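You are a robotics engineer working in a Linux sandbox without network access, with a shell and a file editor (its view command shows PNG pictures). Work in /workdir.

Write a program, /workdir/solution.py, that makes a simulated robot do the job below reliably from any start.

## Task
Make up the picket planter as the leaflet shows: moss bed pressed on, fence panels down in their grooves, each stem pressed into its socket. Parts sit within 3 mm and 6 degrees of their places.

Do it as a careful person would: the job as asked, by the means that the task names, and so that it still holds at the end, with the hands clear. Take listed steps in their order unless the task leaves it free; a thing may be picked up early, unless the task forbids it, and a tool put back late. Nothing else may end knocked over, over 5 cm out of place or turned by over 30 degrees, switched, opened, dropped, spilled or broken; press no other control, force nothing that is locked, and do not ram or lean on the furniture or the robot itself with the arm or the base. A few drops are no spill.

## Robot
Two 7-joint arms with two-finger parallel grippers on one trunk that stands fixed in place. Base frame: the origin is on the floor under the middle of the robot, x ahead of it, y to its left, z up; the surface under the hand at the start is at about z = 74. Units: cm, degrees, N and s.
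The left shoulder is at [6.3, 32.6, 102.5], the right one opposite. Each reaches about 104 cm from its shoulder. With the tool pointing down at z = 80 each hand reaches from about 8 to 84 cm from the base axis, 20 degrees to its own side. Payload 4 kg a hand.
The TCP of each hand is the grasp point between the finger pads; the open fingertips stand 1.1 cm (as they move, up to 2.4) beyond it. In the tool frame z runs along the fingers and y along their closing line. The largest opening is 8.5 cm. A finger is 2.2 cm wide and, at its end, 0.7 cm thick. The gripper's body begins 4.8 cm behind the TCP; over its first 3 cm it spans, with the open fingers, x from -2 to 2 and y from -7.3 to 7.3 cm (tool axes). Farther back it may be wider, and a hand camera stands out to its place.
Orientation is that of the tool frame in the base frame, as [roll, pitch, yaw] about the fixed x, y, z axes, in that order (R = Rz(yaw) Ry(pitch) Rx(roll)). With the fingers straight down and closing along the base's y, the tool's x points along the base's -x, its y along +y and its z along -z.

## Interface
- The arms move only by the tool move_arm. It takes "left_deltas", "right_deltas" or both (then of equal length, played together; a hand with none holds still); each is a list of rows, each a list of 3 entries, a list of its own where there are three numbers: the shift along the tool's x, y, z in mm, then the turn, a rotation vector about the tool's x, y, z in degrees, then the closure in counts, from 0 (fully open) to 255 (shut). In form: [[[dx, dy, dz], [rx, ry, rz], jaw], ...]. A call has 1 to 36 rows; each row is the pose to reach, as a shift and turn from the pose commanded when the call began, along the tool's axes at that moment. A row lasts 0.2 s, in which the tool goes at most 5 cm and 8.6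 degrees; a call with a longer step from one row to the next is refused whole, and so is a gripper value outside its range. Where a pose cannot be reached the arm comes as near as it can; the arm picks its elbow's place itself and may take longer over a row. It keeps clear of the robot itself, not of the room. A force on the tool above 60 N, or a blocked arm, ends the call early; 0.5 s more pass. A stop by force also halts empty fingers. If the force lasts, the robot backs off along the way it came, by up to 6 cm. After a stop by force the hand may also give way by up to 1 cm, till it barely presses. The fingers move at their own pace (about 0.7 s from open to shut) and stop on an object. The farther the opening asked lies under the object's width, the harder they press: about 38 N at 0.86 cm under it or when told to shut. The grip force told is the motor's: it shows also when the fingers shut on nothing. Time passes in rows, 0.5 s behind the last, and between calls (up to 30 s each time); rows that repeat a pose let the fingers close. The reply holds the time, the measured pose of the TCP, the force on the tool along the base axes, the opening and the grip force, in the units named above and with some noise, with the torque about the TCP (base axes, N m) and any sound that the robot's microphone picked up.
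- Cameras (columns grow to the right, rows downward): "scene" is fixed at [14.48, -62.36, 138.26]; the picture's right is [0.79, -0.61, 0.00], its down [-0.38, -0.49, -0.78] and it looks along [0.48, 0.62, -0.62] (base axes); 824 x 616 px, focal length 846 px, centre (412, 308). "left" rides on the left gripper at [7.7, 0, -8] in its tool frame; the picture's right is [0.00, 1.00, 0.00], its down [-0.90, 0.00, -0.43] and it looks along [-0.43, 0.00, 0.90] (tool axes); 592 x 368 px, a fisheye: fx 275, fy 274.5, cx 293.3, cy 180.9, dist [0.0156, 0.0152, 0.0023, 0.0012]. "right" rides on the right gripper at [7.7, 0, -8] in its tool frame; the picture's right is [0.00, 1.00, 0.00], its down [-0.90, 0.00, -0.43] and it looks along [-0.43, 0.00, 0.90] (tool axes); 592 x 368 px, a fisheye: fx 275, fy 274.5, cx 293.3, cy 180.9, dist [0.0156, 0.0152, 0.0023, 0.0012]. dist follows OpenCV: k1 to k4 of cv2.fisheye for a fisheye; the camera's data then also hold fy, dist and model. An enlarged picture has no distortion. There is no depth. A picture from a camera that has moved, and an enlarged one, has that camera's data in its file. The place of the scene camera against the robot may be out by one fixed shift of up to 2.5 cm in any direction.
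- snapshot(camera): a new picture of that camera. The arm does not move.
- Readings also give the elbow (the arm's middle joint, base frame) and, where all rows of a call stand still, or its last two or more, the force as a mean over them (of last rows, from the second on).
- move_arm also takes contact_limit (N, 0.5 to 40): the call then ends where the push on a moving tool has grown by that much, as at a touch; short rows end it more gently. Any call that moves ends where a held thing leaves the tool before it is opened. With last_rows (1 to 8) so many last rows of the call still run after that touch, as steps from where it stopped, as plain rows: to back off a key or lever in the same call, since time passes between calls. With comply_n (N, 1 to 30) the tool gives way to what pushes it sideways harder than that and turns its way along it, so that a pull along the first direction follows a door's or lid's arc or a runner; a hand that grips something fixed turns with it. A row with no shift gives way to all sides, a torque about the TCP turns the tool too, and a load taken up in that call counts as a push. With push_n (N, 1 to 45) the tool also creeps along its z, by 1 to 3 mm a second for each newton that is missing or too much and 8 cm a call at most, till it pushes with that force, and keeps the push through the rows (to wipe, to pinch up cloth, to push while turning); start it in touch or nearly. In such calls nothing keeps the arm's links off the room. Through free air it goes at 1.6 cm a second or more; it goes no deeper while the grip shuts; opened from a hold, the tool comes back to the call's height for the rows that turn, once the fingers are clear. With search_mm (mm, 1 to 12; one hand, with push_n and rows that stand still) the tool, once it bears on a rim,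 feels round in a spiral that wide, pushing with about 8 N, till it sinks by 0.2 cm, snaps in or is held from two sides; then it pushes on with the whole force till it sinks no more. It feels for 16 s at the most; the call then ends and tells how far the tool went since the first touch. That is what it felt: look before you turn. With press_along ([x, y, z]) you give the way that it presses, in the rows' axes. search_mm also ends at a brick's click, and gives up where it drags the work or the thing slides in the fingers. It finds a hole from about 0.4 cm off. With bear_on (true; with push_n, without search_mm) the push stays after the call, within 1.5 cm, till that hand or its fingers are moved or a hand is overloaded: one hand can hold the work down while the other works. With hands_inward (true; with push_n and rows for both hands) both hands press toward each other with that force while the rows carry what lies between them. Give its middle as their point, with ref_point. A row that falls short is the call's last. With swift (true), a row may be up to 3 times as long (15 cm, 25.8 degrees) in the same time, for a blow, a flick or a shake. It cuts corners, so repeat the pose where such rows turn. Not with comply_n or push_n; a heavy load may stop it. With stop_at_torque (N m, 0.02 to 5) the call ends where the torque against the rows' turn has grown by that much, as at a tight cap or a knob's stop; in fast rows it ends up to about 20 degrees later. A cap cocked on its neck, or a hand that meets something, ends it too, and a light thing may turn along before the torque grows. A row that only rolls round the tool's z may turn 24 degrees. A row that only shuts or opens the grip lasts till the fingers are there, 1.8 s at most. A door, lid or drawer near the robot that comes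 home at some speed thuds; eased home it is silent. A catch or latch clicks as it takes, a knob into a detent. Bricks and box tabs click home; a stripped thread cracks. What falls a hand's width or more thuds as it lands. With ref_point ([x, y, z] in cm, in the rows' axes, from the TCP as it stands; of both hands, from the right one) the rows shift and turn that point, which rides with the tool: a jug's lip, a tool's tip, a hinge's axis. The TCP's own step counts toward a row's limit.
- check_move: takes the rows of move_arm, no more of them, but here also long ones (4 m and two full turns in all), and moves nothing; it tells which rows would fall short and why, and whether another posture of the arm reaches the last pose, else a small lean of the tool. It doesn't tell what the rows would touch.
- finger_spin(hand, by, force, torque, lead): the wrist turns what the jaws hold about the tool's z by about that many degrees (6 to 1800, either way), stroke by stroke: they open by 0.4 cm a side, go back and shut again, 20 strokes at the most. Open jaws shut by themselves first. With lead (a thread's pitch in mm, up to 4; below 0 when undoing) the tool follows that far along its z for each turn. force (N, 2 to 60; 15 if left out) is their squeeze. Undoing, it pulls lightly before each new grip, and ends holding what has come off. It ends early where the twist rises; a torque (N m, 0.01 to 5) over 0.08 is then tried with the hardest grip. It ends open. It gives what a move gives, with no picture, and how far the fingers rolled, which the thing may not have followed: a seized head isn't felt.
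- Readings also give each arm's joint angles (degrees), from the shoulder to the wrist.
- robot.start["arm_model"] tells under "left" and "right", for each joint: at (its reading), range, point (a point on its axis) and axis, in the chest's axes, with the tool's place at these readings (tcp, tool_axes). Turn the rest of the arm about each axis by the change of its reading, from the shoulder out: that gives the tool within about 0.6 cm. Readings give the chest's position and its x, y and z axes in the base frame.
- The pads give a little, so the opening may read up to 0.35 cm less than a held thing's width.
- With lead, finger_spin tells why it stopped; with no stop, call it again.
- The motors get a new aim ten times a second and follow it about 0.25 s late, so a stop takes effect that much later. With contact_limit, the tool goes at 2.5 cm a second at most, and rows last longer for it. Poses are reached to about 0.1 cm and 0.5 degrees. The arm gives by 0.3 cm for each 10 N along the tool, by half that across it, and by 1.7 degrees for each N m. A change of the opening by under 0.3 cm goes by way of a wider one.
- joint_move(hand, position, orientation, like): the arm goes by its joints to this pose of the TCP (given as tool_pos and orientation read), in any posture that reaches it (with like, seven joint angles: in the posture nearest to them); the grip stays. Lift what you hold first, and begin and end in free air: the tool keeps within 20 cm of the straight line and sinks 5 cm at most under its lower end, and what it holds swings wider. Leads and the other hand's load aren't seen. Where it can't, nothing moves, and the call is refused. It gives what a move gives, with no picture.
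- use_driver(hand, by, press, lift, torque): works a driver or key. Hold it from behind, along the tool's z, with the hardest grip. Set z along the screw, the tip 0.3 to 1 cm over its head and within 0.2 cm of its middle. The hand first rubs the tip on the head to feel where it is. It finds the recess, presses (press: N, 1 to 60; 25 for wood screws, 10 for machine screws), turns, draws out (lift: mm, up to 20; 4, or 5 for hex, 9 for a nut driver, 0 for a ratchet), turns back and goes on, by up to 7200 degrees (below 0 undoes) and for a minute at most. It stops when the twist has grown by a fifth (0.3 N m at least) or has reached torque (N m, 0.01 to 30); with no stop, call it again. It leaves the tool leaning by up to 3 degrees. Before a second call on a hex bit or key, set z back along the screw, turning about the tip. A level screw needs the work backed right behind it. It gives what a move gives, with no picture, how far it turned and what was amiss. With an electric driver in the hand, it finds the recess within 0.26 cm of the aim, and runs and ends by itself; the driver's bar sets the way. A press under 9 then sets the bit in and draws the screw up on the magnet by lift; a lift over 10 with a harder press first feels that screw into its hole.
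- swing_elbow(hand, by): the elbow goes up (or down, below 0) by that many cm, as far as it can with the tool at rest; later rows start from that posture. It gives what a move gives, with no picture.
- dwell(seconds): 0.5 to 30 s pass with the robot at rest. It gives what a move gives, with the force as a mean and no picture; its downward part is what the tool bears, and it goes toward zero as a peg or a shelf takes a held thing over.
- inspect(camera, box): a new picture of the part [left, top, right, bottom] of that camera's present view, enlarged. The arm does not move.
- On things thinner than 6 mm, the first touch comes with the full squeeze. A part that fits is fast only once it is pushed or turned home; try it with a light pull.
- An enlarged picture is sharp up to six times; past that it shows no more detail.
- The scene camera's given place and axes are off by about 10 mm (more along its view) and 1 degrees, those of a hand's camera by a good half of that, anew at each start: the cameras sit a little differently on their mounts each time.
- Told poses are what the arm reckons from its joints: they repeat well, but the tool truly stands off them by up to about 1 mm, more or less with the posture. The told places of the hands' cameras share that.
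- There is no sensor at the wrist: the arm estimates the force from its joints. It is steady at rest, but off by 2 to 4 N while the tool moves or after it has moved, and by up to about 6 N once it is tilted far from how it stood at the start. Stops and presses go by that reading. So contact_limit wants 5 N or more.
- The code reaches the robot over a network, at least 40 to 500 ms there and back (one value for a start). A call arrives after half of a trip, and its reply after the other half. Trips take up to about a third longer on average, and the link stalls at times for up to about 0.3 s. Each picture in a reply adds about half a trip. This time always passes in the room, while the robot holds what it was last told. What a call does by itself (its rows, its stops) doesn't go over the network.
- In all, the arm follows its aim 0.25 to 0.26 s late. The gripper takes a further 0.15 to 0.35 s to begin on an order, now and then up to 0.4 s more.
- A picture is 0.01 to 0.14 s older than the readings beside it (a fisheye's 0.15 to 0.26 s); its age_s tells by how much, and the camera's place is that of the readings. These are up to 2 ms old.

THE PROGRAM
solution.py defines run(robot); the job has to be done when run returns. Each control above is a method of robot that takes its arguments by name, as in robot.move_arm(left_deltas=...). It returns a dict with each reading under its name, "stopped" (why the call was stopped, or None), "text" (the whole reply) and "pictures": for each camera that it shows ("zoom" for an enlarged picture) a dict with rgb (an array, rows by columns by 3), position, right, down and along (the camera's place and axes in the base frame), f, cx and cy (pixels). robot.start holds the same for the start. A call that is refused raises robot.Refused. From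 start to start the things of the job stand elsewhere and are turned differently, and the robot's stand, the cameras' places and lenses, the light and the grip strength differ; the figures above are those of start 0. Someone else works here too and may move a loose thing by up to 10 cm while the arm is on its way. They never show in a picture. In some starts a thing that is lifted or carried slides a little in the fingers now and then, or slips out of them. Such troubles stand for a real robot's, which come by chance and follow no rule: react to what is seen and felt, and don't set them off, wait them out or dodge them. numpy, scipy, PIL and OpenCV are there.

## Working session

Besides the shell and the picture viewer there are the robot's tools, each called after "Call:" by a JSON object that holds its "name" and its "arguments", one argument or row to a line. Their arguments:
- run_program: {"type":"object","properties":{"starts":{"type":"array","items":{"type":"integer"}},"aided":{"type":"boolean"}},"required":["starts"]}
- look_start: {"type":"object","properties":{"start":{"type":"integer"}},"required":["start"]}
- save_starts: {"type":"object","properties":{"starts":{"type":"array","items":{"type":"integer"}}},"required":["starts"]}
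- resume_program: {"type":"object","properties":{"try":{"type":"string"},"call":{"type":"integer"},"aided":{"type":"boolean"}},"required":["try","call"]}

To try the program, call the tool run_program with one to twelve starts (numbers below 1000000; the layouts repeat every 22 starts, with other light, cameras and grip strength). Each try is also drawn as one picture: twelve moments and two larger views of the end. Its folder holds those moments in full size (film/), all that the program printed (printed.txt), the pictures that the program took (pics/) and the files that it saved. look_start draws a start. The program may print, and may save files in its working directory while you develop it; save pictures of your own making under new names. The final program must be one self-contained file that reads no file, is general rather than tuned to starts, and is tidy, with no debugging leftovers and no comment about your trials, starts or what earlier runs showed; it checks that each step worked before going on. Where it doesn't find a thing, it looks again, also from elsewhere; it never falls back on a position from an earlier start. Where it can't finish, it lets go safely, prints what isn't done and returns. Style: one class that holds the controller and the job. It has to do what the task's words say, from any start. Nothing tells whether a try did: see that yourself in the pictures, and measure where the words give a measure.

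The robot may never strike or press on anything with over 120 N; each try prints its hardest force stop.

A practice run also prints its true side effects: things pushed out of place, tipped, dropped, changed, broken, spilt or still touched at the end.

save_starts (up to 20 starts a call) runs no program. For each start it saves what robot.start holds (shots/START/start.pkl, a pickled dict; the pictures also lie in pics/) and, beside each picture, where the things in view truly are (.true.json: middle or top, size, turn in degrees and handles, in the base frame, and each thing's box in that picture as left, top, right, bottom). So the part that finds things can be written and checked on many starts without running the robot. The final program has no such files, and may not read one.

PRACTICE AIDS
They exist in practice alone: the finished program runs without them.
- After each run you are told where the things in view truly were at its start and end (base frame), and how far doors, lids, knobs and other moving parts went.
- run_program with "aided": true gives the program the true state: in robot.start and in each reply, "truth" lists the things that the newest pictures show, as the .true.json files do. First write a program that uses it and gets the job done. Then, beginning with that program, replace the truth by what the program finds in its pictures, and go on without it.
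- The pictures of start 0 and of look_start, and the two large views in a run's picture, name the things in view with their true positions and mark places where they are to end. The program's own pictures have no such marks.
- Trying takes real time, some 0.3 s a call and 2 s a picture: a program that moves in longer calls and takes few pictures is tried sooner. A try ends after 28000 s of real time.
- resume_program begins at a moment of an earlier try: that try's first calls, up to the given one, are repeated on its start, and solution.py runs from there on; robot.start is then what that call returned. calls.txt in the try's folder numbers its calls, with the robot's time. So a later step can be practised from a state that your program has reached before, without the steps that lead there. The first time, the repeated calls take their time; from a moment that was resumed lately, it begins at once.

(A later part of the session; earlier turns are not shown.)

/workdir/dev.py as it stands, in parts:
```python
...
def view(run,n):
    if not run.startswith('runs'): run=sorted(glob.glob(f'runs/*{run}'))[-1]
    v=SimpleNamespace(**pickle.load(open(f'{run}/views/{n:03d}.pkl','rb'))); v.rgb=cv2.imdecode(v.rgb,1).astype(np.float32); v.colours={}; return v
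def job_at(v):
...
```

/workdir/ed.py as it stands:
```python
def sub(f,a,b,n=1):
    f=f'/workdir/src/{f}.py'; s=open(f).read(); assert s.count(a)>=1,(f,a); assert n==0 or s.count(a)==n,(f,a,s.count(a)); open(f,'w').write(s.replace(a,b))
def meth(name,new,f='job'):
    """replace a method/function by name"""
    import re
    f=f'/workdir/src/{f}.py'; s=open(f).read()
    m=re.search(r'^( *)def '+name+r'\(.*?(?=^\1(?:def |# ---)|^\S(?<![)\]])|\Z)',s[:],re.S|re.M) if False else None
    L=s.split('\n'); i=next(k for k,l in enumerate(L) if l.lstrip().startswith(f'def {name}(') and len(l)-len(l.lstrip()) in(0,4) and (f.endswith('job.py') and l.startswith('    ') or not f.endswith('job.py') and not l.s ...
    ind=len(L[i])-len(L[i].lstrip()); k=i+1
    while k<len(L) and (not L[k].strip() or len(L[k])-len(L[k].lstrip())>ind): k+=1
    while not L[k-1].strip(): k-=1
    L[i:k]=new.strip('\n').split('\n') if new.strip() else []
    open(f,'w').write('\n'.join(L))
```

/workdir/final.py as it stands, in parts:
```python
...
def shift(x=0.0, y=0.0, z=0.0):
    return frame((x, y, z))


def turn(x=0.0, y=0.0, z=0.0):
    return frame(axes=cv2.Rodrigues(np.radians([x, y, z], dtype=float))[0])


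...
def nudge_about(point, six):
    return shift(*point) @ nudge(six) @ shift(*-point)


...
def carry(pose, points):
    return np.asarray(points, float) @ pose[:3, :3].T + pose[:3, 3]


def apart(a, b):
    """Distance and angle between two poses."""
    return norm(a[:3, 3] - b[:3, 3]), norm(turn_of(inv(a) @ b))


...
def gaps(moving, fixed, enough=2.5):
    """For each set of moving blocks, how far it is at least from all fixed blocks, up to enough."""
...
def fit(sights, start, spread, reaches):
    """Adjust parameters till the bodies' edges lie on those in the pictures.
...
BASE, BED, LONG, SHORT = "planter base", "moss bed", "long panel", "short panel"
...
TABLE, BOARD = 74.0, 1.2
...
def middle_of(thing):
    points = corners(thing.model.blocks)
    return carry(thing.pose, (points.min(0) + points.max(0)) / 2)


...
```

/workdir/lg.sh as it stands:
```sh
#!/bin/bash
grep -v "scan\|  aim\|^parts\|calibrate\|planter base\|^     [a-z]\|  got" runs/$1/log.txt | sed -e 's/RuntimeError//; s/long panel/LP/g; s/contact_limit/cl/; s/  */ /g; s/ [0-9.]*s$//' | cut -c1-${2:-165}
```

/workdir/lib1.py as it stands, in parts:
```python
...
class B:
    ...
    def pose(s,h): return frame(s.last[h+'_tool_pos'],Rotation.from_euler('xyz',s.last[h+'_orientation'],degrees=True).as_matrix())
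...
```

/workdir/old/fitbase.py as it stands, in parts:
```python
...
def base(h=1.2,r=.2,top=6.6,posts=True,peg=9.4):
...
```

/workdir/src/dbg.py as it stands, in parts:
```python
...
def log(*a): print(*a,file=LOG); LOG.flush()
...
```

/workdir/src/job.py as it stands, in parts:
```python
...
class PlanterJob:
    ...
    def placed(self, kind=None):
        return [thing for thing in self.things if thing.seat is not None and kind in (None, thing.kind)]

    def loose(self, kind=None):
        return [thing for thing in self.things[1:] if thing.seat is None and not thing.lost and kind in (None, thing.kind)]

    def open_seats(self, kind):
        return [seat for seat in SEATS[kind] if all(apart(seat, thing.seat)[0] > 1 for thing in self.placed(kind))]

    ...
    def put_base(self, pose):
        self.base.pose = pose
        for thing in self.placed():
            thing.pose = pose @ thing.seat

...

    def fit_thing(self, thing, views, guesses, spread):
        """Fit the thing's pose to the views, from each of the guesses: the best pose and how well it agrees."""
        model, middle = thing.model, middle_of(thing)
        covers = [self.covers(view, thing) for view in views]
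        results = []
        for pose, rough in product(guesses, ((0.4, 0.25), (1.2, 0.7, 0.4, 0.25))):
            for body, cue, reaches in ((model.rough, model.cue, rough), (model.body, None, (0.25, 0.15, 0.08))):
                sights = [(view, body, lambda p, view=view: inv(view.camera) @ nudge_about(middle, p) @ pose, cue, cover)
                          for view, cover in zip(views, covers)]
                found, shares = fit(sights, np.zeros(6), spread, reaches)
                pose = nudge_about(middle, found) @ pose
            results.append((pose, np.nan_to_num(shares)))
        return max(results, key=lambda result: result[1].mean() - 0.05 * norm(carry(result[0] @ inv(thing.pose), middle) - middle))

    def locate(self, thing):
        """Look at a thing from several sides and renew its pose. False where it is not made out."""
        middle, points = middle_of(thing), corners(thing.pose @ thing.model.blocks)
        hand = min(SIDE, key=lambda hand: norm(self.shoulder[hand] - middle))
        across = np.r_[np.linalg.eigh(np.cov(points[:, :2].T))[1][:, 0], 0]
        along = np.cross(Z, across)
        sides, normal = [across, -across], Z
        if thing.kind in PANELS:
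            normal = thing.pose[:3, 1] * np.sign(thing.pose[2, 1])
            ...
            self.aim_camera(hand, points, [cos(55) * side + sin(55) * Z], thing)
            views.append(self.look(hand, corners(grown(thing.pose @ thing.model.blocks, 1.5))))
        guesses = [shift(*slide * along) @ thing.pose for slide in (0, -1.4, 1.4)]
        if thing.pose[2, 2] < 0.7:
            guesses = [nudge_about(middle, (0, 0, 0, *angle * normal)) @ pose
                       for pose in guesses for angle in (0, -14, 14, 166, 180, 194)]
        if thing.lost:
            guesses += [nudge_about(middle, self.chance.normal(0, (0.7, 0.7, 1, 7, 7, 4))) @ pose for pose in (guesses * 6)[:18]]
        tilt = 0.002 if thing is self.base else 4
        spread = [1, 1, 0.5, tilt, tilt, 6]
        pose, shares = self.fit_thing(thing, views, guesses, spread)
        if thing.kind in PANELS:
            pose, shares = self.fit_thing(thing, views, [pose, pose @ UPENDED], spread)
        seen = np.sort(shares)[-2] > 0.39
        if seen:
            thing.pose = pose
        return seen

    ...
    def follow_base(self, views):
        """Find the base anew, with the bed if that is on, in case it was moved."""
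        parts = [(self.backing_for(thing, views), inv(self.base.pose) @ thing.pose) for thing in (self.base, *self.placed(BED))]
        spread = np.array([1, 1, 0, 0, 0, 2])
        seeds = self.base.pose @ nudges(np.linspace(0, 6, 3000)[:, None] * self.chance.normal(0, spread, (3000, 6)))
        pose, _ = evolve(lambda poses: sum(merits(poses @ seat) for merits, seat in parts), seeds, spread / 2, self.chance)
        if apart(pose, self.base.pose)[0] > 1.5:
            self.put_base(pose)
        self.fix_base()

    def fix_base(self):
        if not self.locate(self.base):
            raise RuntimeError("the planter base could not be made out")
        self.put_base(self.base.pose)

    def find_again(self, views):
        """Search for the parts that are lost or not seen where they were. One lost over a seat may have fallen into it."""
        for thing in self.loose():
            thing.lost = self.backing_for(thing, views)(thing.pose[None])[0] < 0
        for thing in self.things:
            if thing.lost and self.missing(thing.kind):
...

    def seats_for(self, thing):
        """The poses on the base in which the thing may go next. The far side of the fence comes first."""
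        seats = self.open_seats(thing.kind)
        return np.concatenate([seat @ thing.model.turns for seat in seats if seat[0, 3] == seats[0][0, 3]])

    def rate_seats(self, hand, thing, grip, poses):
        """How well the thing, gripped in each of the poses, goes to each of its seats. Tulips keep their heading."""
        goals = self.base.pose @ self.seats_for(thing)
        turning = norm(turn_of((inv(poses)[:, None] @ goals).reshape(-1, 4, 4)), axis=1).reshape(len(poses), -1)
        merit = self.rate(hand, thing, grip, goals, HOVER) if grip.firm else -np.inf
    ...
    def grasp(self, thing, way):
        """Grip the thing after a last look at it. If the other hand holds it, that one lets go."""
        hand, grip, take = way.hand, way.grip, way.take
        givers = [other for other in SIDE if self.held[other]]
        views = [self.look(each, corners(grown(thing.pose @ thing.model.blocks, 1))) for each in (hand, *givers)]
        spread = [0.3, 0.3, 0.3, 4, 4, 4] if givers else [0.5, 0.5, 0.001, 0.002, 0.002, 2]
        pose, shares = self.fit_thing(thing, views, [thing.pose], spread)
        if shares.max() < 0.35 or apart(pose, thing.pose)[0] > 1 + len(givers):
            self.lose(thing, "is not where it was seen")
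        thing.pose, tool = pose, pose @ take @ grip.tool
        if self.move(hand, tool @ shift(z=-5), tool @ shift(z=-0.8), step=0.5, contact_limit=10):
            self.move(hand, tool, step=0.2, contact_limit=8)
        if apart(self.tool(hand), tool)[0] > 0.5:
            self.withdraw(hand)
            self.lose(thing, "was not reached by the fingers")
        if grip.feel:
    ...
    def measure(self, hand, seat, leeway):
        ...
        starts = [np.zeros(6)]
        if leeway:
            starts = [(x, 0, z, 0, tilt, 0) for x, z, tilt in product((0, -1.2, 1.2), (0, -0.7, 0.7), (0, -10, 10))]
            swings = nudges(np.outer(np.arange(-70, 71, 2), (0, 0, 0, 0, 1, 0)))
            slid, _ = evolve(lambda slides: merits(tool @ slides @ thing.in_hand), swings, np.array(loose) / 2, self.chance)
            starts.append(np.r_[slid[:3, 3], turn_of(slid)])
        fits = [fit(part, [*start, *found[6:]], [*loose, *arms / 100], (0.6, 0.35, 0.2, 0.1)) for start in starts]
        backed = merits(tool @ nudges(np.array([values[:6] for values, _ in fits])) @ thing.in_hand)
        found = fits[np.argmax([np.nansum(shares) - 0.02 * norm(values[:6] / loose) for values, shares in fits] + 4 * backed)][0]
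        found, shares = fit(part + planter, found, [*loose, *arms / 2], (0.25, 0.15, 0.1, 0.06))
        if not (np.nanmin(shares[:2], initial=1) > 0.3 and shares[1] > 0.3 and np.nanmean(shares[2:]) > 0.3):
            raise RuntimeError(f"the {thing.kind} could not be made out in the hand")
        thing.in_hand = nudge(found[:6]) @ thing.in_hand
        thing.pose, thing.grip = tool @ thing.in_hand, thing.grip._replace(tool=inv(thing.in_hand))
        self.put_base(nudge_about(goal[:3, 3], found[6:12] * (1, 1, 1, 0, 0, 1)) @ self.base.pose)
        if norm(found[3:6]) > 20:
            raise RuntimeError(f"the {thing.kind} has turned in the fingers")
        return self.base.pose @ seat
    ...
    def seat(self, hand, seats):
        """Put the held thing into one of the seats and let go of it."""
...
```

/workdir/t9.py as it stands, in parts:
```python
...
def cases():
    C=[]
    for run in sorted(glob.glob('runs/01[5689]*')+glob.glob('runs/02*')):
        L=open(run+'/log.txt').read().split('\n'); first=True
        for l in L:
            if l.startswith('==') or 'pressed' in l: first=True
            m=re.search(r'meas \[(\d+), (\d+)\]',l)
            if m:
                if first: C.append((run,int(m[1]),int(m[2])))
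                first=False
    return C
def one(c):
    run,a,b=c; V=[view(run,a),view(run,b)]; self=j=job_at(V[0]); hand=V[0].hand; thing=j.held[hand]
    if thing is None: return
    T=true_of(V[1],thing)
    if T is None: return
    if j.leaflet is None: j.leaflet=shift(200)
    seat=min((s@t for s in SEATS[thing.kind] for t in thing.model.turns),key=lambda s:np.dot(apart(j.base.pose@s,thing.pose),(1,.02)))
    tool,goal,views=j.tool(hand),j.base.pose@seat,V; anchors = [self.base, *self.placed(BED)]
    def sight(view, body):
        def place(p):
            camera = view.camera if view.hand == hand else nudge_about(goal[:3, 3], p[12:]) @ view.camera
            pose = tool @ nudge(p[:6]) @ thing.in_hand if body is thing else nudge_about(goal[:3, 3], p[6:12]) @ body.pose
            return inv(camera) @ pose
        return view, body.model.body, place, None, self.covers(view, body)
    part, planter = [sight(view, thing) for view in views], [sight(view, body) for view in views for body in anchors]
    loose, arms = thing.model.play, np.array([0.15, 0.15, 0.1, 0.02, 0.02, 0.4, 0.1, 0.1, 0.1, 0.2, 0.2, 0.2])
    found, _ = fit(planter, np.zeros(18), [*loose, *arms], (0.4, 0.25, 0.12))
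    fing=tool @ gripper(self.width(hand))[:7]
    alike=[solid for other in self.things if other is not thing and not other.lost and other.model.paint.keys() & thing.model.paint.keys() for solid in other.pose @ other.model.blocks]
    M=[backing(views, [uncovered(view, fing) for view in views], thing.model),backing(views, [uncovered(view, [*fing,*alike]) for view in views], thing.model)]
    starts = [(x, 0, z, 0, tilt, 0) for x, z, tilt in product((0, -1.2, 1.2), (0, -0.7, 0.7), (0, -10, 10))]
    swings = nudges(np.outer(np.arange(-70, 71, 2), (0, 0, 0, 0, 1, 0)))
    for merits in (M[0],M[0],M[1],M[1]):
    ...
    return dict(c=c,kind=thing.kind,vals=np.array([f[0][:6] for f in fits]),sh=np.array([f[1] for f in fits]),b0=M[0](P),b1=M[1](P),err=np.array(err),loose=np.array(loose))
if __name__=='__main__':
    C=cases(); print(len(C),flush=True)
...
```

View /workdir/v/a.png

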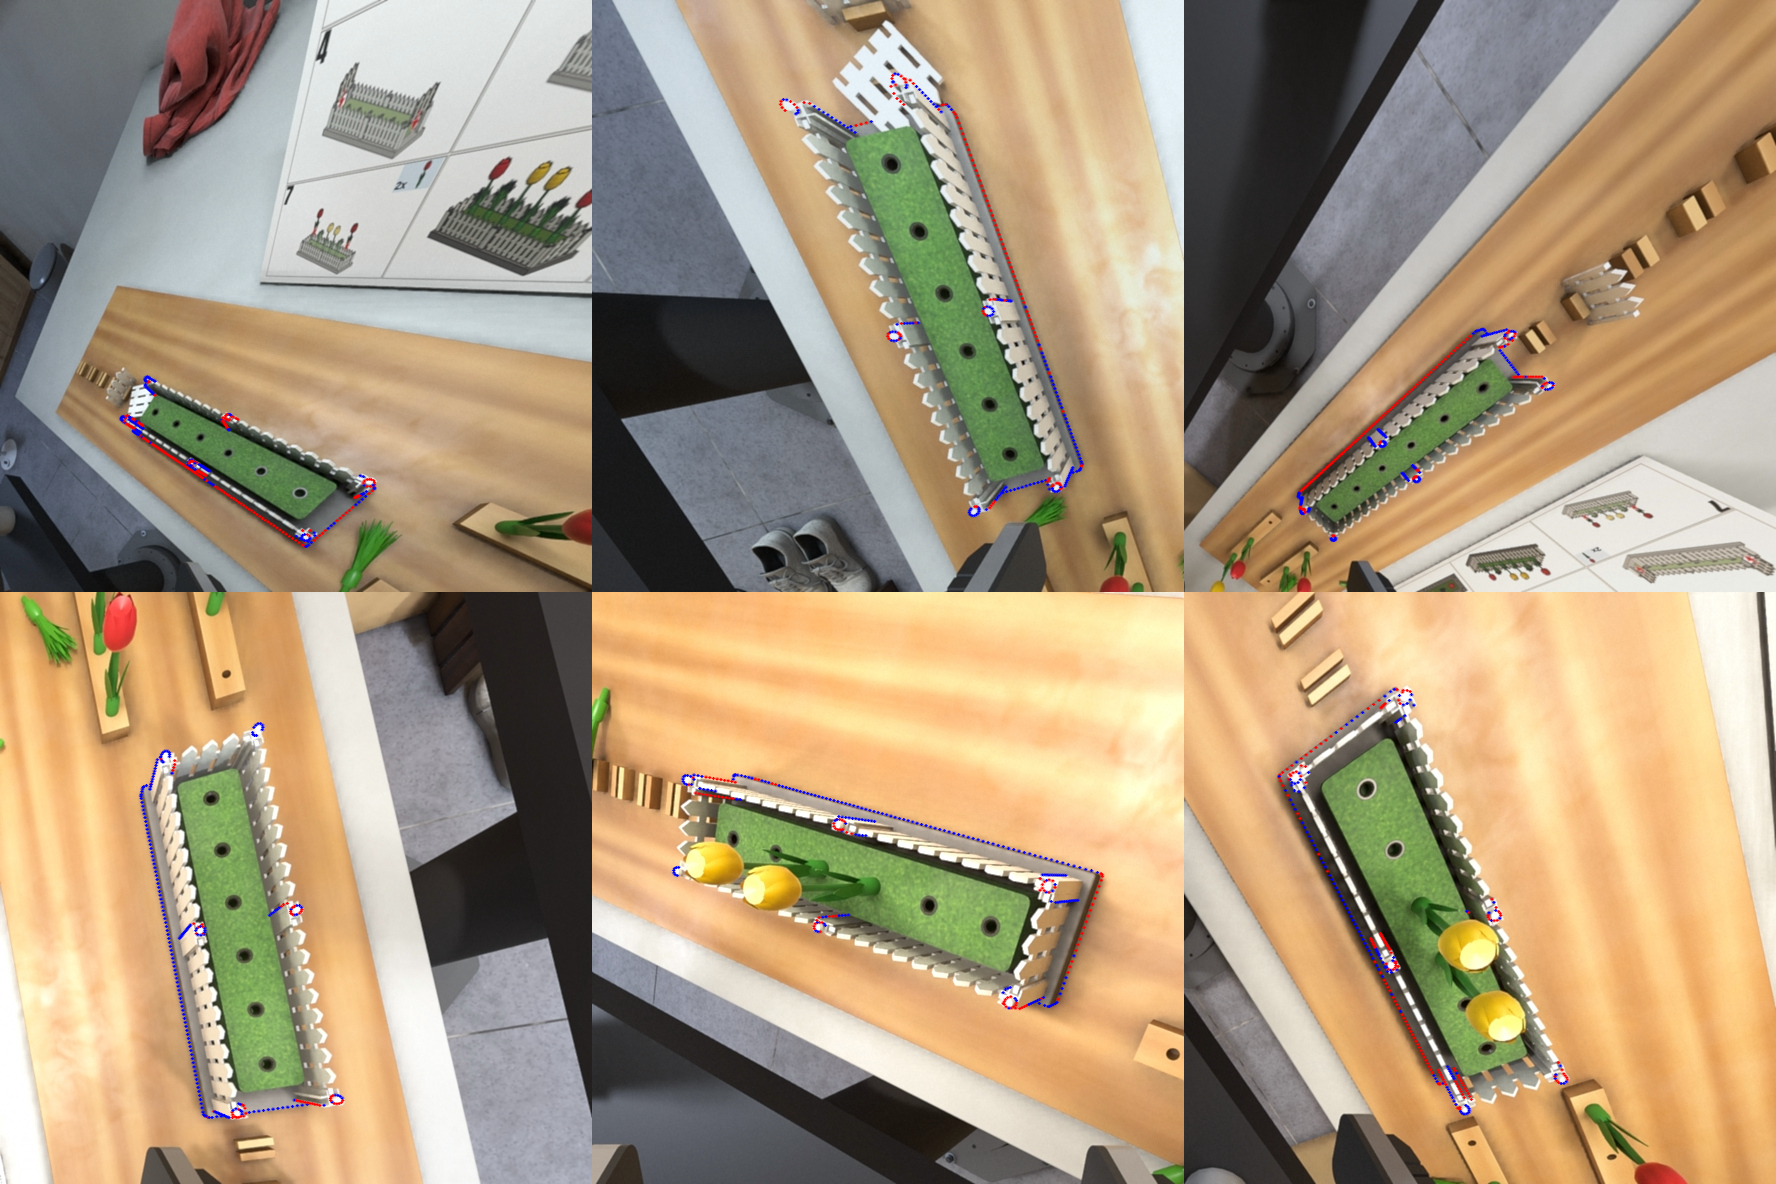

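```bash
cd /workdir && python - <<'P'
from ed import *
sub('job','''        tilt = 0.002 if thing is self.base else 4
        spread = [1, 1, 0.5, tilt, tilt, 6]
''','''        spread = [1, 1, 0.02, 0.002, 0.002, 6] if thing is self.base or thing.seat is not None else [1, 1, 0.5, 4, 4, 6]
''')
meth('fix_base','''
    def fix_base(self):
        """Renew the planter's pose from close views of the base or, once that is on, of the bed."""
        self.put_base(shift(z=TABLE + BOARD - self.base.pose[2, 3]) @ self.base.pose)
        mark = [self.base, *self.placed(BED)][-1]
        relative = inv(mark.pose) @ self.base.pose
        if not self.locate(mark):
            raise RuntimeError("the planter could not be made out")
        self.put_base(mark.pose @ relative)
''')
sub('job','''        found = fits[np.argmax([np.nansum(shares) - 0.02 * norm(values[:6] / loose) for values, shares in fits] + 4 * backed)][0]
''','''        agreed = [np.nansum(shares) - 0.03 * norm(values[:6] / loose) for values, shares in fits]
        found = fits[np.argmax(agreed + (1 + self.setbacks) * backed)][0]
''')
P
cat > t11.py <<'P'
from dev import *
import re
from multiprocessing import Pool
C=[]
for run in sorted(glob.glob('runs/01[9]*')+glob.glob('runs/02*')):
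    for m in re.finditer(r"  fit \[(\d+), (\d+)\] .*planter base.*",open(run+'/log.txt').read()): C.append((run,int(m[1]),m[0]))
def one(c):
    run,a,line=c; W=[view(run,a+i) for i in range(2)]; j=job_at(W[1]); th=j.base
    if not j.placed(): return
    T=[t for v in W for t in v.state['truth'] or [] if 'base' in t['name']][0]; p0=th.pose; o=f'{run[5:]} {a} n={len(j.placed())}'
    f=j.fit_thing; j.fit_thing=lambda *a:(setattr(j,'r',f(*a)),j.r)[1]
    for d in ((0,0,0),(.7,-.9,2)):
        it=iter(W); j.look=lambda *a:next(it); j.park=j.aim_camera=lambda *a:0; j.put_base(p0@shift(*d[:2])@turn(z=d[2]))
        try: j.fix_base()
        except RuntimeError: o+=' FAIL'
        o+=f' | {j.r[1]} {np.array(T["centre"])-th.pose[:3,3]-(0,0,3.8)}'
    return o
if __name__=='__main__':
    for l in Pool(2).imap(one,C):
        if l: print(l,flush=True)
P
OMP_NUM_THREADS=1 python t11.py
```

```text
019_start48 36 n=1 | [0.76 0.86] [ 0.04 -0.06 -0.01] | [0.76 0.86] [ 0.04 -0.06 -0.01]
019_start48 55 n=1 | [0.91 0.67] [ 0.08 -0.02 -0.03] | [0.92 0.66] [ 0.08 -0.02 -0.02]
019_start48 82 n=2 | [0.63 0.93] [ 0.15 -0.   -0.03] | [0.61 0.82] [ 0.15 -0.   -0.03]
019_start48 108 n=3 | [0.81 0.76] [ 0.   -0.06 -0.01] | [0.81 0.76] [ 0.   -0.06 -0.01]
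019_start48 127 n=3 | [0.83 0.48] [ 0.2   0.19 -0.01] | [0.82 0.44] [ 0.19  0.19 -0.01]
019_start48 154 n=4 | [0.56 0.57] [-0.1  -0.02 -0.02] | [0.74 0.47] [-0.23 -0.01 -0.01]
019_start51 36 n=1 | [0.85 0.73] [-0.09 -0.02  0.  ] | [0.85 0.72] [-0.09 -0.02  0.  ]
019_start51 60 n=2 | [0.89 0.68] [-0.12  0.02 -0.01] | [0.88 0.69] [-0.12  0.02 -0.01]
019_start51 92 n=3 | [0.75 0.47] [-0.15 -0.12 -0.01] | [0.75 0.44] [-0.15 -0.12 -0.01]
019_start51 116 n=4 FAIL | [0.3  0.73] [ 0.02  0.05 -0.  ] FAIL | [0.3  0.76] [-0.68  0.94 -0.  ]
019_start64 36 n=1 | [0.61 0.74] [ 0.   -0.   -0.01] | [0.62 0.73] [-0.   -0.   -0.01]
019_start64 62 n=2 | [0.72 0.53] [-0.07 -0.12 -0.01] | [0.72 0.58] [-0.07 -0.14 -0.  ]
019_start64 86 n=3 | [0.77 0.55] [-0.05 -0.15  0.  ] | [0.76 0.56] [-0.05 -0.15  0.  ]
019_start64 105 n=3 | [0.61 0.84] [-0.02  0.01 -0.  ] | [0.6  0.85] [-0.02  0.01 -0.  ]
019_start64 124 n=3 | [0.6 0.9] [ 0.04  0.14 -0.02] | [0.57 0.75] [ 0.04  0.14 -0.02]
019_start64 143 n=3 | [0.8  0.55] [ 0.06  0.01 -0.01] | [0.78 0.55] [ 0.07  0.01 -0.01]
019_start74 36 n=1 | [0.89 0.65] [-0.33  0.03  0.  ] | [0.89 0.65] [-0.33  0.03  0.  ]
019_start74 55 n=1 | [0.88 0.65] [-0.28 -0.08  0.02] | [0.87 0.65] [-0.28 -0.07  0.02]
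019_start74 96 n=2 | [0.88 0.61] [-0.23  0.07  0.01] | [0.86 0.61] [-0.23  0.07  0.01]
019_start74 155 n=2 | [0.62 0.68] [-0.21 -0.02 -0.01] | [0.62 0.68] [-0.21 -0.02 -0.01]
019_start74 223 n=2 | [0.9  0.44] [-0.27  0.04  0.01] | [0.86 0.44] [-0.26  0.04  0.01]
020_start75 56 n=5 | [0.53 0.84] [ 0.    0.03 -0.01] | [0.7  0.69] [ 0.11  0.03 -0.01]
020_start75 75 n=5 | [0.74 0.75] [-0.16 -0.02 -0.01] | [0.72 0.75] [-0.16 -0.02 -0.01]
020_start75 94 n=5 | [0.72 0.87] [-0.12  0.02 -0.01] | [0.68 0.78] [-0.12  0.02 -0.01]
020_start75 162 n=10 | [0.42 0.76] [-0.11 -0.07 -0.01] FAIL | [0.36 0.7 ] [-0.58  0.87 -0.  ]
020_start75 210 n=12 FAIL | [0.92 0.18] [ 0.    0.08 -0.  ] | [0.59 0.58] [-0.09  0.1  -0.  ]
020_start77 63 n=6 | [0.56 0.96] [ 0.06 -0.08 -0.01] | [0.55 0.82] [ 0.06 -0.08 -0.01]
020_start77 98 n=7 | [0.48 0.76] [ 0.04 -0.05 -0.01] | [0.45 0.77] [ 0.03 -0.06 -0.  ]
020_start77 117 n=8 | [0.52 0.8 ] [-0.   -0.06 -0.01] | [0.49 0.74] [ 0.01 -0.06 -0.01]
020_start77 131 n=8 | [0.72 0.75] [ 0.04 -0.07 -0.  ] | [0.6  0.75] [ 0.03 -0.07 -0.  ]
020_start77 145 n=8 | [0.92 0.66] [ 0.06 -0.07 -0.01] | [0.78 0.66] [ 0.08 -0.08 -0.01]
020_start77 159 n=8 | [0.73 0.97] [ 0.13 -0.06 -0.  ] | [0.71 0.69] [ 0.13 -0.06 -0.  ]
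020_start77 173 n=8 | [0.78 0.72] [-0.02 -0.09 -0.  ] | [0.69 0.68] [ 0.01 -0.11 -0.01]
020_start79 68 n=8 | [0.51 0.54] [ 0.14 -0.28 -0.01] | [0.68 0.48] [ 0.14 -0.28 -0.  ]
020_start79 97 n=9 | [0.57 0.54] [-0.05 -0.06 -0.01] | [0.51 0.64] [-0.06 -0.06 -0.01]
020_start79 109 n=9 | [0.83 0.87] [ 0.06 -0.34 -0.  ] | [0.76 0.78] [ 0.06 -0.34  0.  ]
020_start80 53 n=1 | [0.45 0.84] [-0.11  0.16  0.01] | [0.44 0.83] [-0.11  0.16  0.01]
020_start80 103 n=6 | [0.78 0.81] [-0.16 -0.13  0.  ] | [0.75 0.73] [-0.11 -0.12 -0.  ]
020_start82 97 n=10 FAIL | [0.34 0.9 ] [ 0.05  0.1  -0.  ] | [0.39 0.66] [ 0.1 -0.3 -0. ]
```

```bash
cd /workdir && python - <<'P'
from ed import *
sub('job',' if thing is self.base or thing.seat is not None else',' if thing is self.base else')
sub('job','seen = np.sort(shares)[-2] > 0.39','seen = np.sort(shares)[-2:].mean() > 0.47')
meth('fix_base','''
    def fix_base(self):
        self.put_base(shift(z=TABLE + BOARD - self.base.pose[2, 3]) @ self.base.pose)
        if not self.locate(self.base):
            raise RuntimeError("the planter base could not be made out")
        self.put_base(self.base.pose)
''')
meth('fit_thing','''
    def fit_thing(self, thing, views, guesses, spread):
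        """Fit the thing's pose to the views, from each of the guesses: the best pose and how well each view agrees.

        The base is fitted together with the bed on it.
        """
        middle, results = middle_of(thing), []
        seen = [(view, part.model, inv(thing.pose) @ part.pose, self.covers(view, part))
                for view, part in product(views, self.anchors() if thing is self.base else [thing])]

        def placing(view, pose):
            return lambda p: inv(view.camera) @ nudge_about(middle, p) @ pose

        for pose, first in product(guesses, ((0.4, 0.25), (1.2, 0.7, 0.4, 0.25))):
            for rough in (True, False):
                sights = [(view, model.rough if rough else model.body, placing(view, pose @ offset), rough and model.cue, covers)
                          for view, model, offset, covers in seen]
                found, shares = fit(sights, np.zeros(6), spread, first if rough else (0.25, 0.15, 0.08))
                pose = nudge_about(middle, found) @ pose
            results.append((pose, np.nan_to_num(shares).reshape(len(views), -1).mean(1)))
        return max(results, key=lambda result: result[1].mean() - 0.05 * norm(carry(result[0] @ inv(thing.pose), middle) - middle))
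''')
sub('job','''    def loose(self, kind=None):''','''    def anchors(self):
        """What the planter's pose is seen by."""
        return [self.base, *self.placed(BED)]

    def loose(self, kind=None):''')
sub('job','''        anchors = [self.base, *self.placed(BED)]
''','')
sub('job','for body in anchors]','for body in self.anchors()]')
sub('job','for thing in (self.base, *self.placed(BED))]','for thing in self.anchors()]')
P
OMP_NUM_THREADS=1 python t11.py | cut -c1-120
```

```text
019_start48 36 n=1 | [0.79 0.85] [ 0.04 -0.05 -0.01] | [0.78 0.84] [ 0.04 -0.05 -0.01]
019_start48 55 n=1 | [0.8  0.63] [ 0.08  0.02 -0.03] | [0.81 0.62] [ 0.08  0.01 -0.03]
019_start48 82 n=2 | [0.65 0.87] [ 0.13  0.02 -0.04] | [0.65 0.81] [ 0.13  0.02 -0.04]
019_start48 108 n=3 | [0.72 0.77] [-0.03 -0.05 -0.02] | [0.7  0.75] [-0.02 -0.05 -0.01]
019_start48 127 n=3 | [0.77 0.64] [ 0.19  0.1  -0.01] | [0.77 0.62] [ 0.19  0.1  -0.01]
019_start48 154 n=4 | [0.67 0.61] [-0.15  0.   -0.04] | [0.68 0.55] [-0.17 -0.   -0.04]
019_start51 36 n=1 | [0.79 0.75] [-0.09 -0.03  0.01] | [0.79 0.75] [-0.09 -0.04  0.01]
019_start51 60 n=2 | [0.84 0.67] [-0.13 -0.01 -0.01] | [0.84 0.66] [-0.13 -0.   -0.  ]
019_start51 92 n=3 | [0.71 0.72] [-0.11 -0.1  -0.03] | [0.7  0.71] [-0.11 -0.1  -0.03]
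019_start51 116 n=4 | [0.37 0.6 ] [-0.09 -0.03 -0.01] | [0.59 0.52] [-0.03 -0.04 -0.02]
019_start64 36 n=1 | [0.55 0.78] [ 0.02 -0.01 -0.  ] | [0.59 0.73] [ 0.   -0.01 -0.01]
019_start64 62 n=2 | [0.69 0.66] [-0.06 -0.09 -0.01] | [0.69 0.65] [-0.06 -0.1  -0.01]
019_start64 86 n=3 | [0.64 0.64] [-0.05 -0.09 -0.01] | [0.65 0.62] [-0.04 -0.09 -0.01]
019_start64 105 n=3 | [0.6  0.79] [-0.05 -0.01 -0.01] | [0.6  0.78] [-0.05 -0.01 -0.01]
019_start64 124 n=3 | [0.61 0.85] [ 0.03  0.12 -0.02] | [0.59 0.75] [ 0.04  0.12 -0.02]
019_start64 143 n=3 | [0.77 0.66] [ 0.05 -0.01 -0.02] | [0.77 0.66] [ 0.05 -0.01 -0.02]
019_start74 36 n=1 | [0.84 0.7 ] [-0.34  0.01  0.01] | [0.84 0.69] [-0.34  0.01  0.01]
019_start74 55 n=1 | [0.84 0.56] [-0.29 -0.11  0.04] | [0.85 0.52] [-0.3  -0.1   0.03]
019_start74 96 n=2 | [0.68 0.58] [-0.22 -0.13  0.02] | [0.64 0.56] [-0.22 -0.1   0.02]
019_start74 155 n=2 | [0.75 0.55] [-0.21 -0.03 -0.01] | [0.68 0.56] [-0.21 -0.04 -0.01]
019_start74 223 n=2 | [0.82 0.33] [-0.32  0.02 -0.  ] | [0.81 0.34] [-0.31  0.02 -0.  ]
020_start75 56 n=5 | [0.64 0.84] [ 0.01  0.02 -0.02] | [0.61 0.75] [ 0.02  0.02 -0.01]
020_start75 75 n=5 | [0.69 0.67] [-0.16 -0.03 -0.  ] | [0.68 0.62] [-0.16 -0.04 -0.01]
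020_start75 94 n=5 | [0.66 0.84] [-0.12  0.02 -0.01] | [0.63 0.76] [-0.12  0.03 -0.01]
020_start75 162 n=10 | [0.47 0.63] [-0.11 -0.06 -0.  ] | [0.44 0.62] [-0.09 -0.06 -0.01]
020_start75 210 n=12 | [0.84 0.54] [-0.1   0.12 -0.  ] | [0.72 0.48] [-0.09  0.12 -0.  ]
020_start77 63 n=6 | [0.51 0.92] [ 0.05 -0.08 -0.01] | [0.52 0.81] [ 0.05 -0.08 -0.02]
020_start77 98 n=7 | [0.61 0.71] [ 0.02 -0.05 -0.01] | [0.56 0.66] [ 0.03 -0.05 -0.01]
020_start77 117 n=8 | [0.65 0.77] [ 0.01 -0.07 -0.01] | [0.64 0.72] [ 0.01 -0.08 -0.01]
020_start77 131 n=8 | [0.8  0.69] [ 0.02 -0.06 -0.01] | [0.72 0.64] [ 0.02 -0.06 -0.01]
020_start77 145 n=8 | [0.87 0.69] [ 0.05 -0.07 -0.01] | [0.76 0.68] [ 0.06 -0.07 -0.01]
020_start77 159 n=8 | [0.72 0.91] [ 0.09 -0.08 -0.01] | [0.71 0.74] [ 0.08 -0.08 -0.01]
020_start77 173 n=8 | [0.74 0.78] [ 0.01 -0.1  -0.01] | [0.69 0.74] [ 0.02 -0.1  -0.01]
020_start79 68 n=8 | [0.67 0.63] [ 0.14 -0.27 -0.01] | [0.74 0.63] [ 0.15 -0.27 -0.01]
020_start79 97 n=9 | [0.63 0.47] [-0.04 -0.1  -0.01] | [0.46 0.67] [-0.07 -0.09 -0.01]
020_start79 109 n=9 | [0.7  0.82] [ 0.06 -0.28  0.  ] | [0.65 0.76] [ 0.07 -0.28  0.  ]
020_start80 53 n=1 | [0.65 0.66] [-0.04  0.1   0.01] | [0.7  0.55] [-0.01 -0.04  0.01]
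020_start80 103 n=6 | [0.69 0.72] [-0.09 -0.03 -0.  ] | [0.68 0.69] [-0.09 -0.04 -0.01]
020_start82 97 n=10 | [0.54 0.73] [ 0.07 -0.16 -0.01] | [0.49 0.72] [ 0.08 -0.16 -0.01]
```

```bash
cd /workdir && cat > t13.py <<'P'
from dev import *
import re
from multiprocessing import Pool
C=[]
for run in sorted(glob.glob('runs/016*')+glob.glob('runs/02*')):
    for m in re.finditer(r"  fit \[(\d+)\] . \[.*?\] moved \[.*?\] ([a-z ]+) \[(.*?)\]",open(run+'/log.txt').read()): C.append((run,int(m[1]),m[2],np.array(m[3].split(),float)))
G={'one':[(0,0)],'five':[(0,0),(.45,0),(-.45,0),(0,.45),(0,-.45)],'nine':list(product((0,-.5,.5),repeat=2))}
def one(c):
    run,a,kind,cen=c; v=view(run,a); j=job_at(v); th=min([t for t in j.things if t.kind==kind],key=lambda t:norm(middle_of(t)-cen))
    T=[t for t in v.state['truth'] or [] if all(w in t['name'] for w in kind.split())]
    if not T: return
    T=min(T,key=lambda t:norm(t['centre']-cen)); rng=np.random.default_rng(a); p0=th.pose; o=[]
    for d in (np.zeros(2),rng.normal(0,.3,2)):
        for g in G.values():
            th.pose=shift(*d)@p0; t=time.process_time(); pose,sh=j.fit_thing(th,[v],[shift(*x)@th.pose for x in g],[0.5, 0.5, 0.001, 0.002, 0.002, 2]); mv=apart(pose,th.pose)[0]; th.pose=pose
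            o.append((norm((T['centre']-middle_of(th))[:2]),sh[0],mv,time.process_time()-t))
    return c[:3],np.array(o)
if __name__=='__main__':
    R=[r for r in Pool(2).imap(one,C) if r]; A=np.array([r[1] for r in R]); print(len(R))
    print('err>.5',(A[...,0]>.5).sum(0),'low',(A[...,1]<.35).sum(0),'moved>1',(A[...,2]>1).sum(0),'t',A[...,3].mean(0))
    for c,o in R:
        if o[:3,0].max()>.5 or o[4:,0].max()>.5 or o[:3,1].min()<.4: print(c[0][5:],*c[1:],o[:,0],o[:,1],o[:,2])
P
time OMP_NUM_THREADS=1 python t13.py
```

```text
272
err>.5 [ 3  1  1 16  2  1] low [1 0 0 4 0 0] moved>1 [2 0 0 5 7 6] t [0.05 0.25 0.44 0.05 0.25 0.44]
020_start77 49 short panel [1.58 0.08 0.08 2.15 1.58 0.08] [0.86 1.   1.   0.71 0.86 1.  ] [1.4  0.36 0.36 1.89 1.37 0.79]
020_start79 55 yellow tulip [0.55 0.14 0.15 0.15 0.15 0.14] [0.28 0.68 0.69 0.66 0.66 0.68] [0.29 0.5  0.5  0.96 0.96 0.96]
020_start80 36 moss bed [0.24 0.68 0.71 0.68 0.57 0.69] [0.4  0.57 0.48 0.56 0.56 0.57] [0.26 0.61 0.64 0.7  0.62 0.7 ]
020_start80 89 short panel [0.77 0.26 0.26 0.26 0.26 0.26] [0.8  0.97 0.97 0.97 0.97 0.97] [1.06 0.29 0.29 0.15 0.15 0.15]
real	3m29.232s
user	6m43.755s
sys	0m0.221s
```

```bash
cd /workdir && python - <<'P'
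from ed import *
sub('job','''        pose, shares = self.fit_thing(thing, views, [thing.pose], spread)
        if shares.max() < 0.35 or apart(pose, thing.pose)[0] > 1 + len(givers):''','''        guesses = [shift(x, y) @ thing.pose for x, y in product((0, -0.5, 0.5), repeat=2)]
        pose, shares = self.fit_thing(thing, views, guesses, spread)
        if shares.max() < 0.35 or apart(pose, thing.pose)[0] > 1.3 + len(givers):''')
meth('seats_for','''
    def seats_for(self, thing):
        """The poses on the base in which the thing may go next: where no loose part lies, and on the far side first."""
        seats = np.array(self.open_seats(thing.kind))
        strays = [solid for other in self.loose() if other is not thing for solid in other.pose @ other.model.blocks]
        room = gaps(self.base.pose @ seats[:, None] @ thing.model.blocks, np.array([*self.fixtures, *strays]), 0.3)
        seats = seats[room == room.max()]
        return np.concatenate([seat @ thing.model.turns for seat in seats if seat[0, 3] == seats[0, 0, 3]])
''')
P
head -30 runs/020_start82/log.txt | cut -c1-200 | grep -v scan; cat runs/020_start82/calls.txt | head -24 | cut -c1-200; ./lg.sh 020_start77 165 | sed -n '/ laid yellow/,$p' | grep -v "^ off" | head -30; cat why.py
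```

```text
calibrate left True [-0.75 -0.12  0.19 -0.12 -0.15  0.18] [1.   0.99] v 4 cpu 1.037917691
calibrate right True [ 0.14  0.54  0.41  0.92 -0.3   0.16] [1. 1.] v 6 cpu 1.145078338
calibrate left True [-0.74 -0.1   0.2  -0.02 -0.1   0.19] [1. 1.] v 16 cpu 2.023317105
calibrate right True [ 0.11  0.49  0.37  0.75 -0.25  0.14] [0.99 0.99] v 18 cpu 2.108605149
parts [19, 20, 21, 22, 23, 24, 25, 26, 27, 28] 9.4s
     moss bed [32.2 -3.5 76.9] yaw 0.0 tilt 0.0 true d=[0.3 0.  0. ] yaw 89.0 tilt 0
     red tulip [ 37.8 -45.9  81.7] yaw 0.0 tilt 0.0 true d=[-0.3 -0.1  0. ] yaw -90.0 tilt 0
     red tulip [ 48.2 -39.5  81.7] yaw 0.0 tilt 0.0 true d=[-0.2  0.   0. ] yaw -90.0 tilt 0
     yellow tulip [ 48.2 -45.9  82.3] yaw 0.0 tilt 0.0 true d=[-0.2 -0.1 -0. ] yaw -90.0 tilt 0
     yellow tulip [ 37.8 -52.3  82.3] yaw 0.0 tilt 0.0 true d=[-0.3 -0.2 -0. ] yaw -90.0 tilt 0
     grass tuft [ 29.49 -53.07  76.37] yaw -160.0 tilt 82.0 true d=[ 0.01 -0.13 -0.47] yaw -63.0 tilt 96
     grass tuft [ 56.22 -49.8   76.37] yaw -100.0 tilt 82.0 true d=[ 0.08  0.2  -0.07] yaw -11.0 tilt 83
     long panel [43.  25.7 78.2] yaw 0.0 tilt 0.0 true d=[ 0.  -0.2 -0.1] yaw 0.0 tilt 0
1 7.7 s joint_move
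2 9.0 s move_arm
3 16.9 s joint_move
4 18.2 s move_arm
5 22.7 s joint_move
6 23.9 s move_arm
7 24.3 s snapshot
8 29.0 s joint_move
9 30.2 s move_arm
10 30.6 s snapshot
11 35.3 s joint_move
12 36.6 s move_arm
13 39.2 s move_arm
14 40.9 s move_arm
15 41.2 s inspect
16 44.0 s move_arm
17 45.7 s move_arm
18 46.1 s inspect
19 51.8 s joint_move
20 53.1 s move_arm
21 55.5 s move_arm
22 57.2 s move_arm
23 57.6 s inspect
24 60.5 s move_arm
 laid yellow tulip [ 63.21 -31.05 82.19] yaw 0.6 tilt 0.8 true d=[-6.11 -5.35 -5.99] yaw -91.0 tilt 87 call 410
 search [86, 95] 1 [0.46] yellow tulip [ 57.33 -36.3 76.21] yaw -171.6 tilt 85.3 true d=[-0.23 -0.1 -0.01] yaw -91.0 tilt 87
 fit [96, 97] r [0.68 0.46] moved [0.1 2.52] yellow tulip [ 57.26 -36.34 76.14] yaw -171.1 tilt 86.5 true d=[-0.16 -0.06 0.06] yaw -91.0 tilt 87
== yellow tulip call 458 t=1176.5 cpu 72
 fit [100, 101] r [0.7 0.73] moved [0.16 0.59] yellow tulip [ 57.11 -36.32 76.17] yaw -171.2 tilt 85.9 true d=[-0.01 -0.08 0.03] yaw -91.0 tilt 87
 pick right merit 87.0 at [ 0. 0. 13.2] w 2.52 cost 0.0 z [ 0. -0. -1.] x [1. 0. 0.] call 466
 fit [102] r [0.8] moved [0.11 0.22] yellow tulip [ 42.57 -32.5 82.3 ] yaw -0.2 tilt 0.0 true d=[-0.07 -0. 0. ] yaw -90.0 tilt 0
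 shut 2.64 [-0.4, 1.5, 1.8]
 meas [103, 104] [0.83 0.59 0.91 0.88 0.79 0.71] grip [ 0.05 0.03 -0.05 0.21 -0.25 0.36] base [ 0.03 -0.01 0.05] w [ 0.04 -0.13 0.03]
 #479 move_arm None ['heard: snap']
 #479 move r True {'step': 0.07, 'cl': 13} left [-0.11 -0.01 -0.61] 0.3 F [-0.5, -0.4, 12.7] w 2.64 
 pressed right [ 0. -2.35 3.6 ] z [ 0.01 0. -1. ] heard: snap
== yellow tulip call 482 t=1251.3 cpu 79
 fit [105, 106] r [0.57 0.56] moved [0.21 0.65] yellow tulip [ 57.17 -36.43 76.29] yaw -171.1 tilt 86.3 true d=[-0.07 0.03 -0.09] yaw -91.0 tilt 87
!! ('no yellow tulip can be taken') call 487 view 106
== yellow tulip call 532 t=1353.3 cpu 85
 fit [119, 120] r [0.58 0.61] moved [0.1 1.09] yellow tulip [ 57.07 -36.47 76.21] yaw -171.0 tilt 86.7 true d=[ 0.03 0.07 -0.01] yaw -91.0 tilt 87
!! ('no yellow tulip can be taken') call 537 view 120
== yellow tulip call 582 t=1455.0 cpu 91
 fit [133, 134] r [0.51 0.55] moved [0.12 0.48] yellow tulip [ 57.08 -36.4 76.15] yaw -171.0 tilt 86.4 true d=[0.02 0. 0.05] yaw -91.0 tilt 87
!! ('no yellow tulip can be taken') call 587 view 134
== yellow tulip call 632 t=1553.6 cpu 98
 fit [147, 148] r [0.63 0.52] moved [0.13 1.43] yellow tulip [ 57.2 -36.43 76.14] yaw -170.9 tilt 86.5 true d=[-0.1 0.03 0.06] yaw -91.0 tilt 87
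!! ('no yellow tulip can be taken') call 637 view 148
== yellow tulip call 682 t=1654.9 cpu 104
 fit [161, 162] r [0.66 0.47] moved [0.06 2.59] yellow tulip [ 57.25 -36.38 76.17] yaw -171.1 tilt 86.5 true d=[-0.15 -0.02 0.03] yaw -91.0 tilt 87
!! ('no yellow tulip can be taken') call 687 view 162
== yellow tulip call 732 t=1754.5 cpu 110
 fit [175, 176] r [0.66 0.49] moved [0.08 1.44] yellow tulip [ 57.18 -36.38 76.19] yaw -171.1 tilt 86.2 true d=[-0.08 -0.02 0.01] yaw -91.0 tilt 87
!! ('no yellow tulip can be taken') call 737 view 176
from fake import *
n=int(sys.argv[1])
class W(Fake):
    def route(s,hand,*goals,**k):
        try: return super().route(hand,*goals,**k)
        except RuntimeError:
            print('FAIL',hand,len(goals),'from',s.tool(hand)[:3,3],s.tool(hand)[:3,2],s.tool(hand)[:3,0],'other',s.tool(OTHER[hand])[:3,3])
            for g in list(goals[:2])+[s.tool(hand)]:
                P=np.array([shift(z=r)@g for r in(0,2,5,12,22)])
                a,m,gp=s.room_for(hand,P,s.load(hand),s.obstacles(hand))
                print(' goal',g[:3,3],g[:3,2],g[:3,0],'margin',m,'gap',gp); print('   ',a[0].round(),a[3].round())
            sys.exit()
W(n).run()
```

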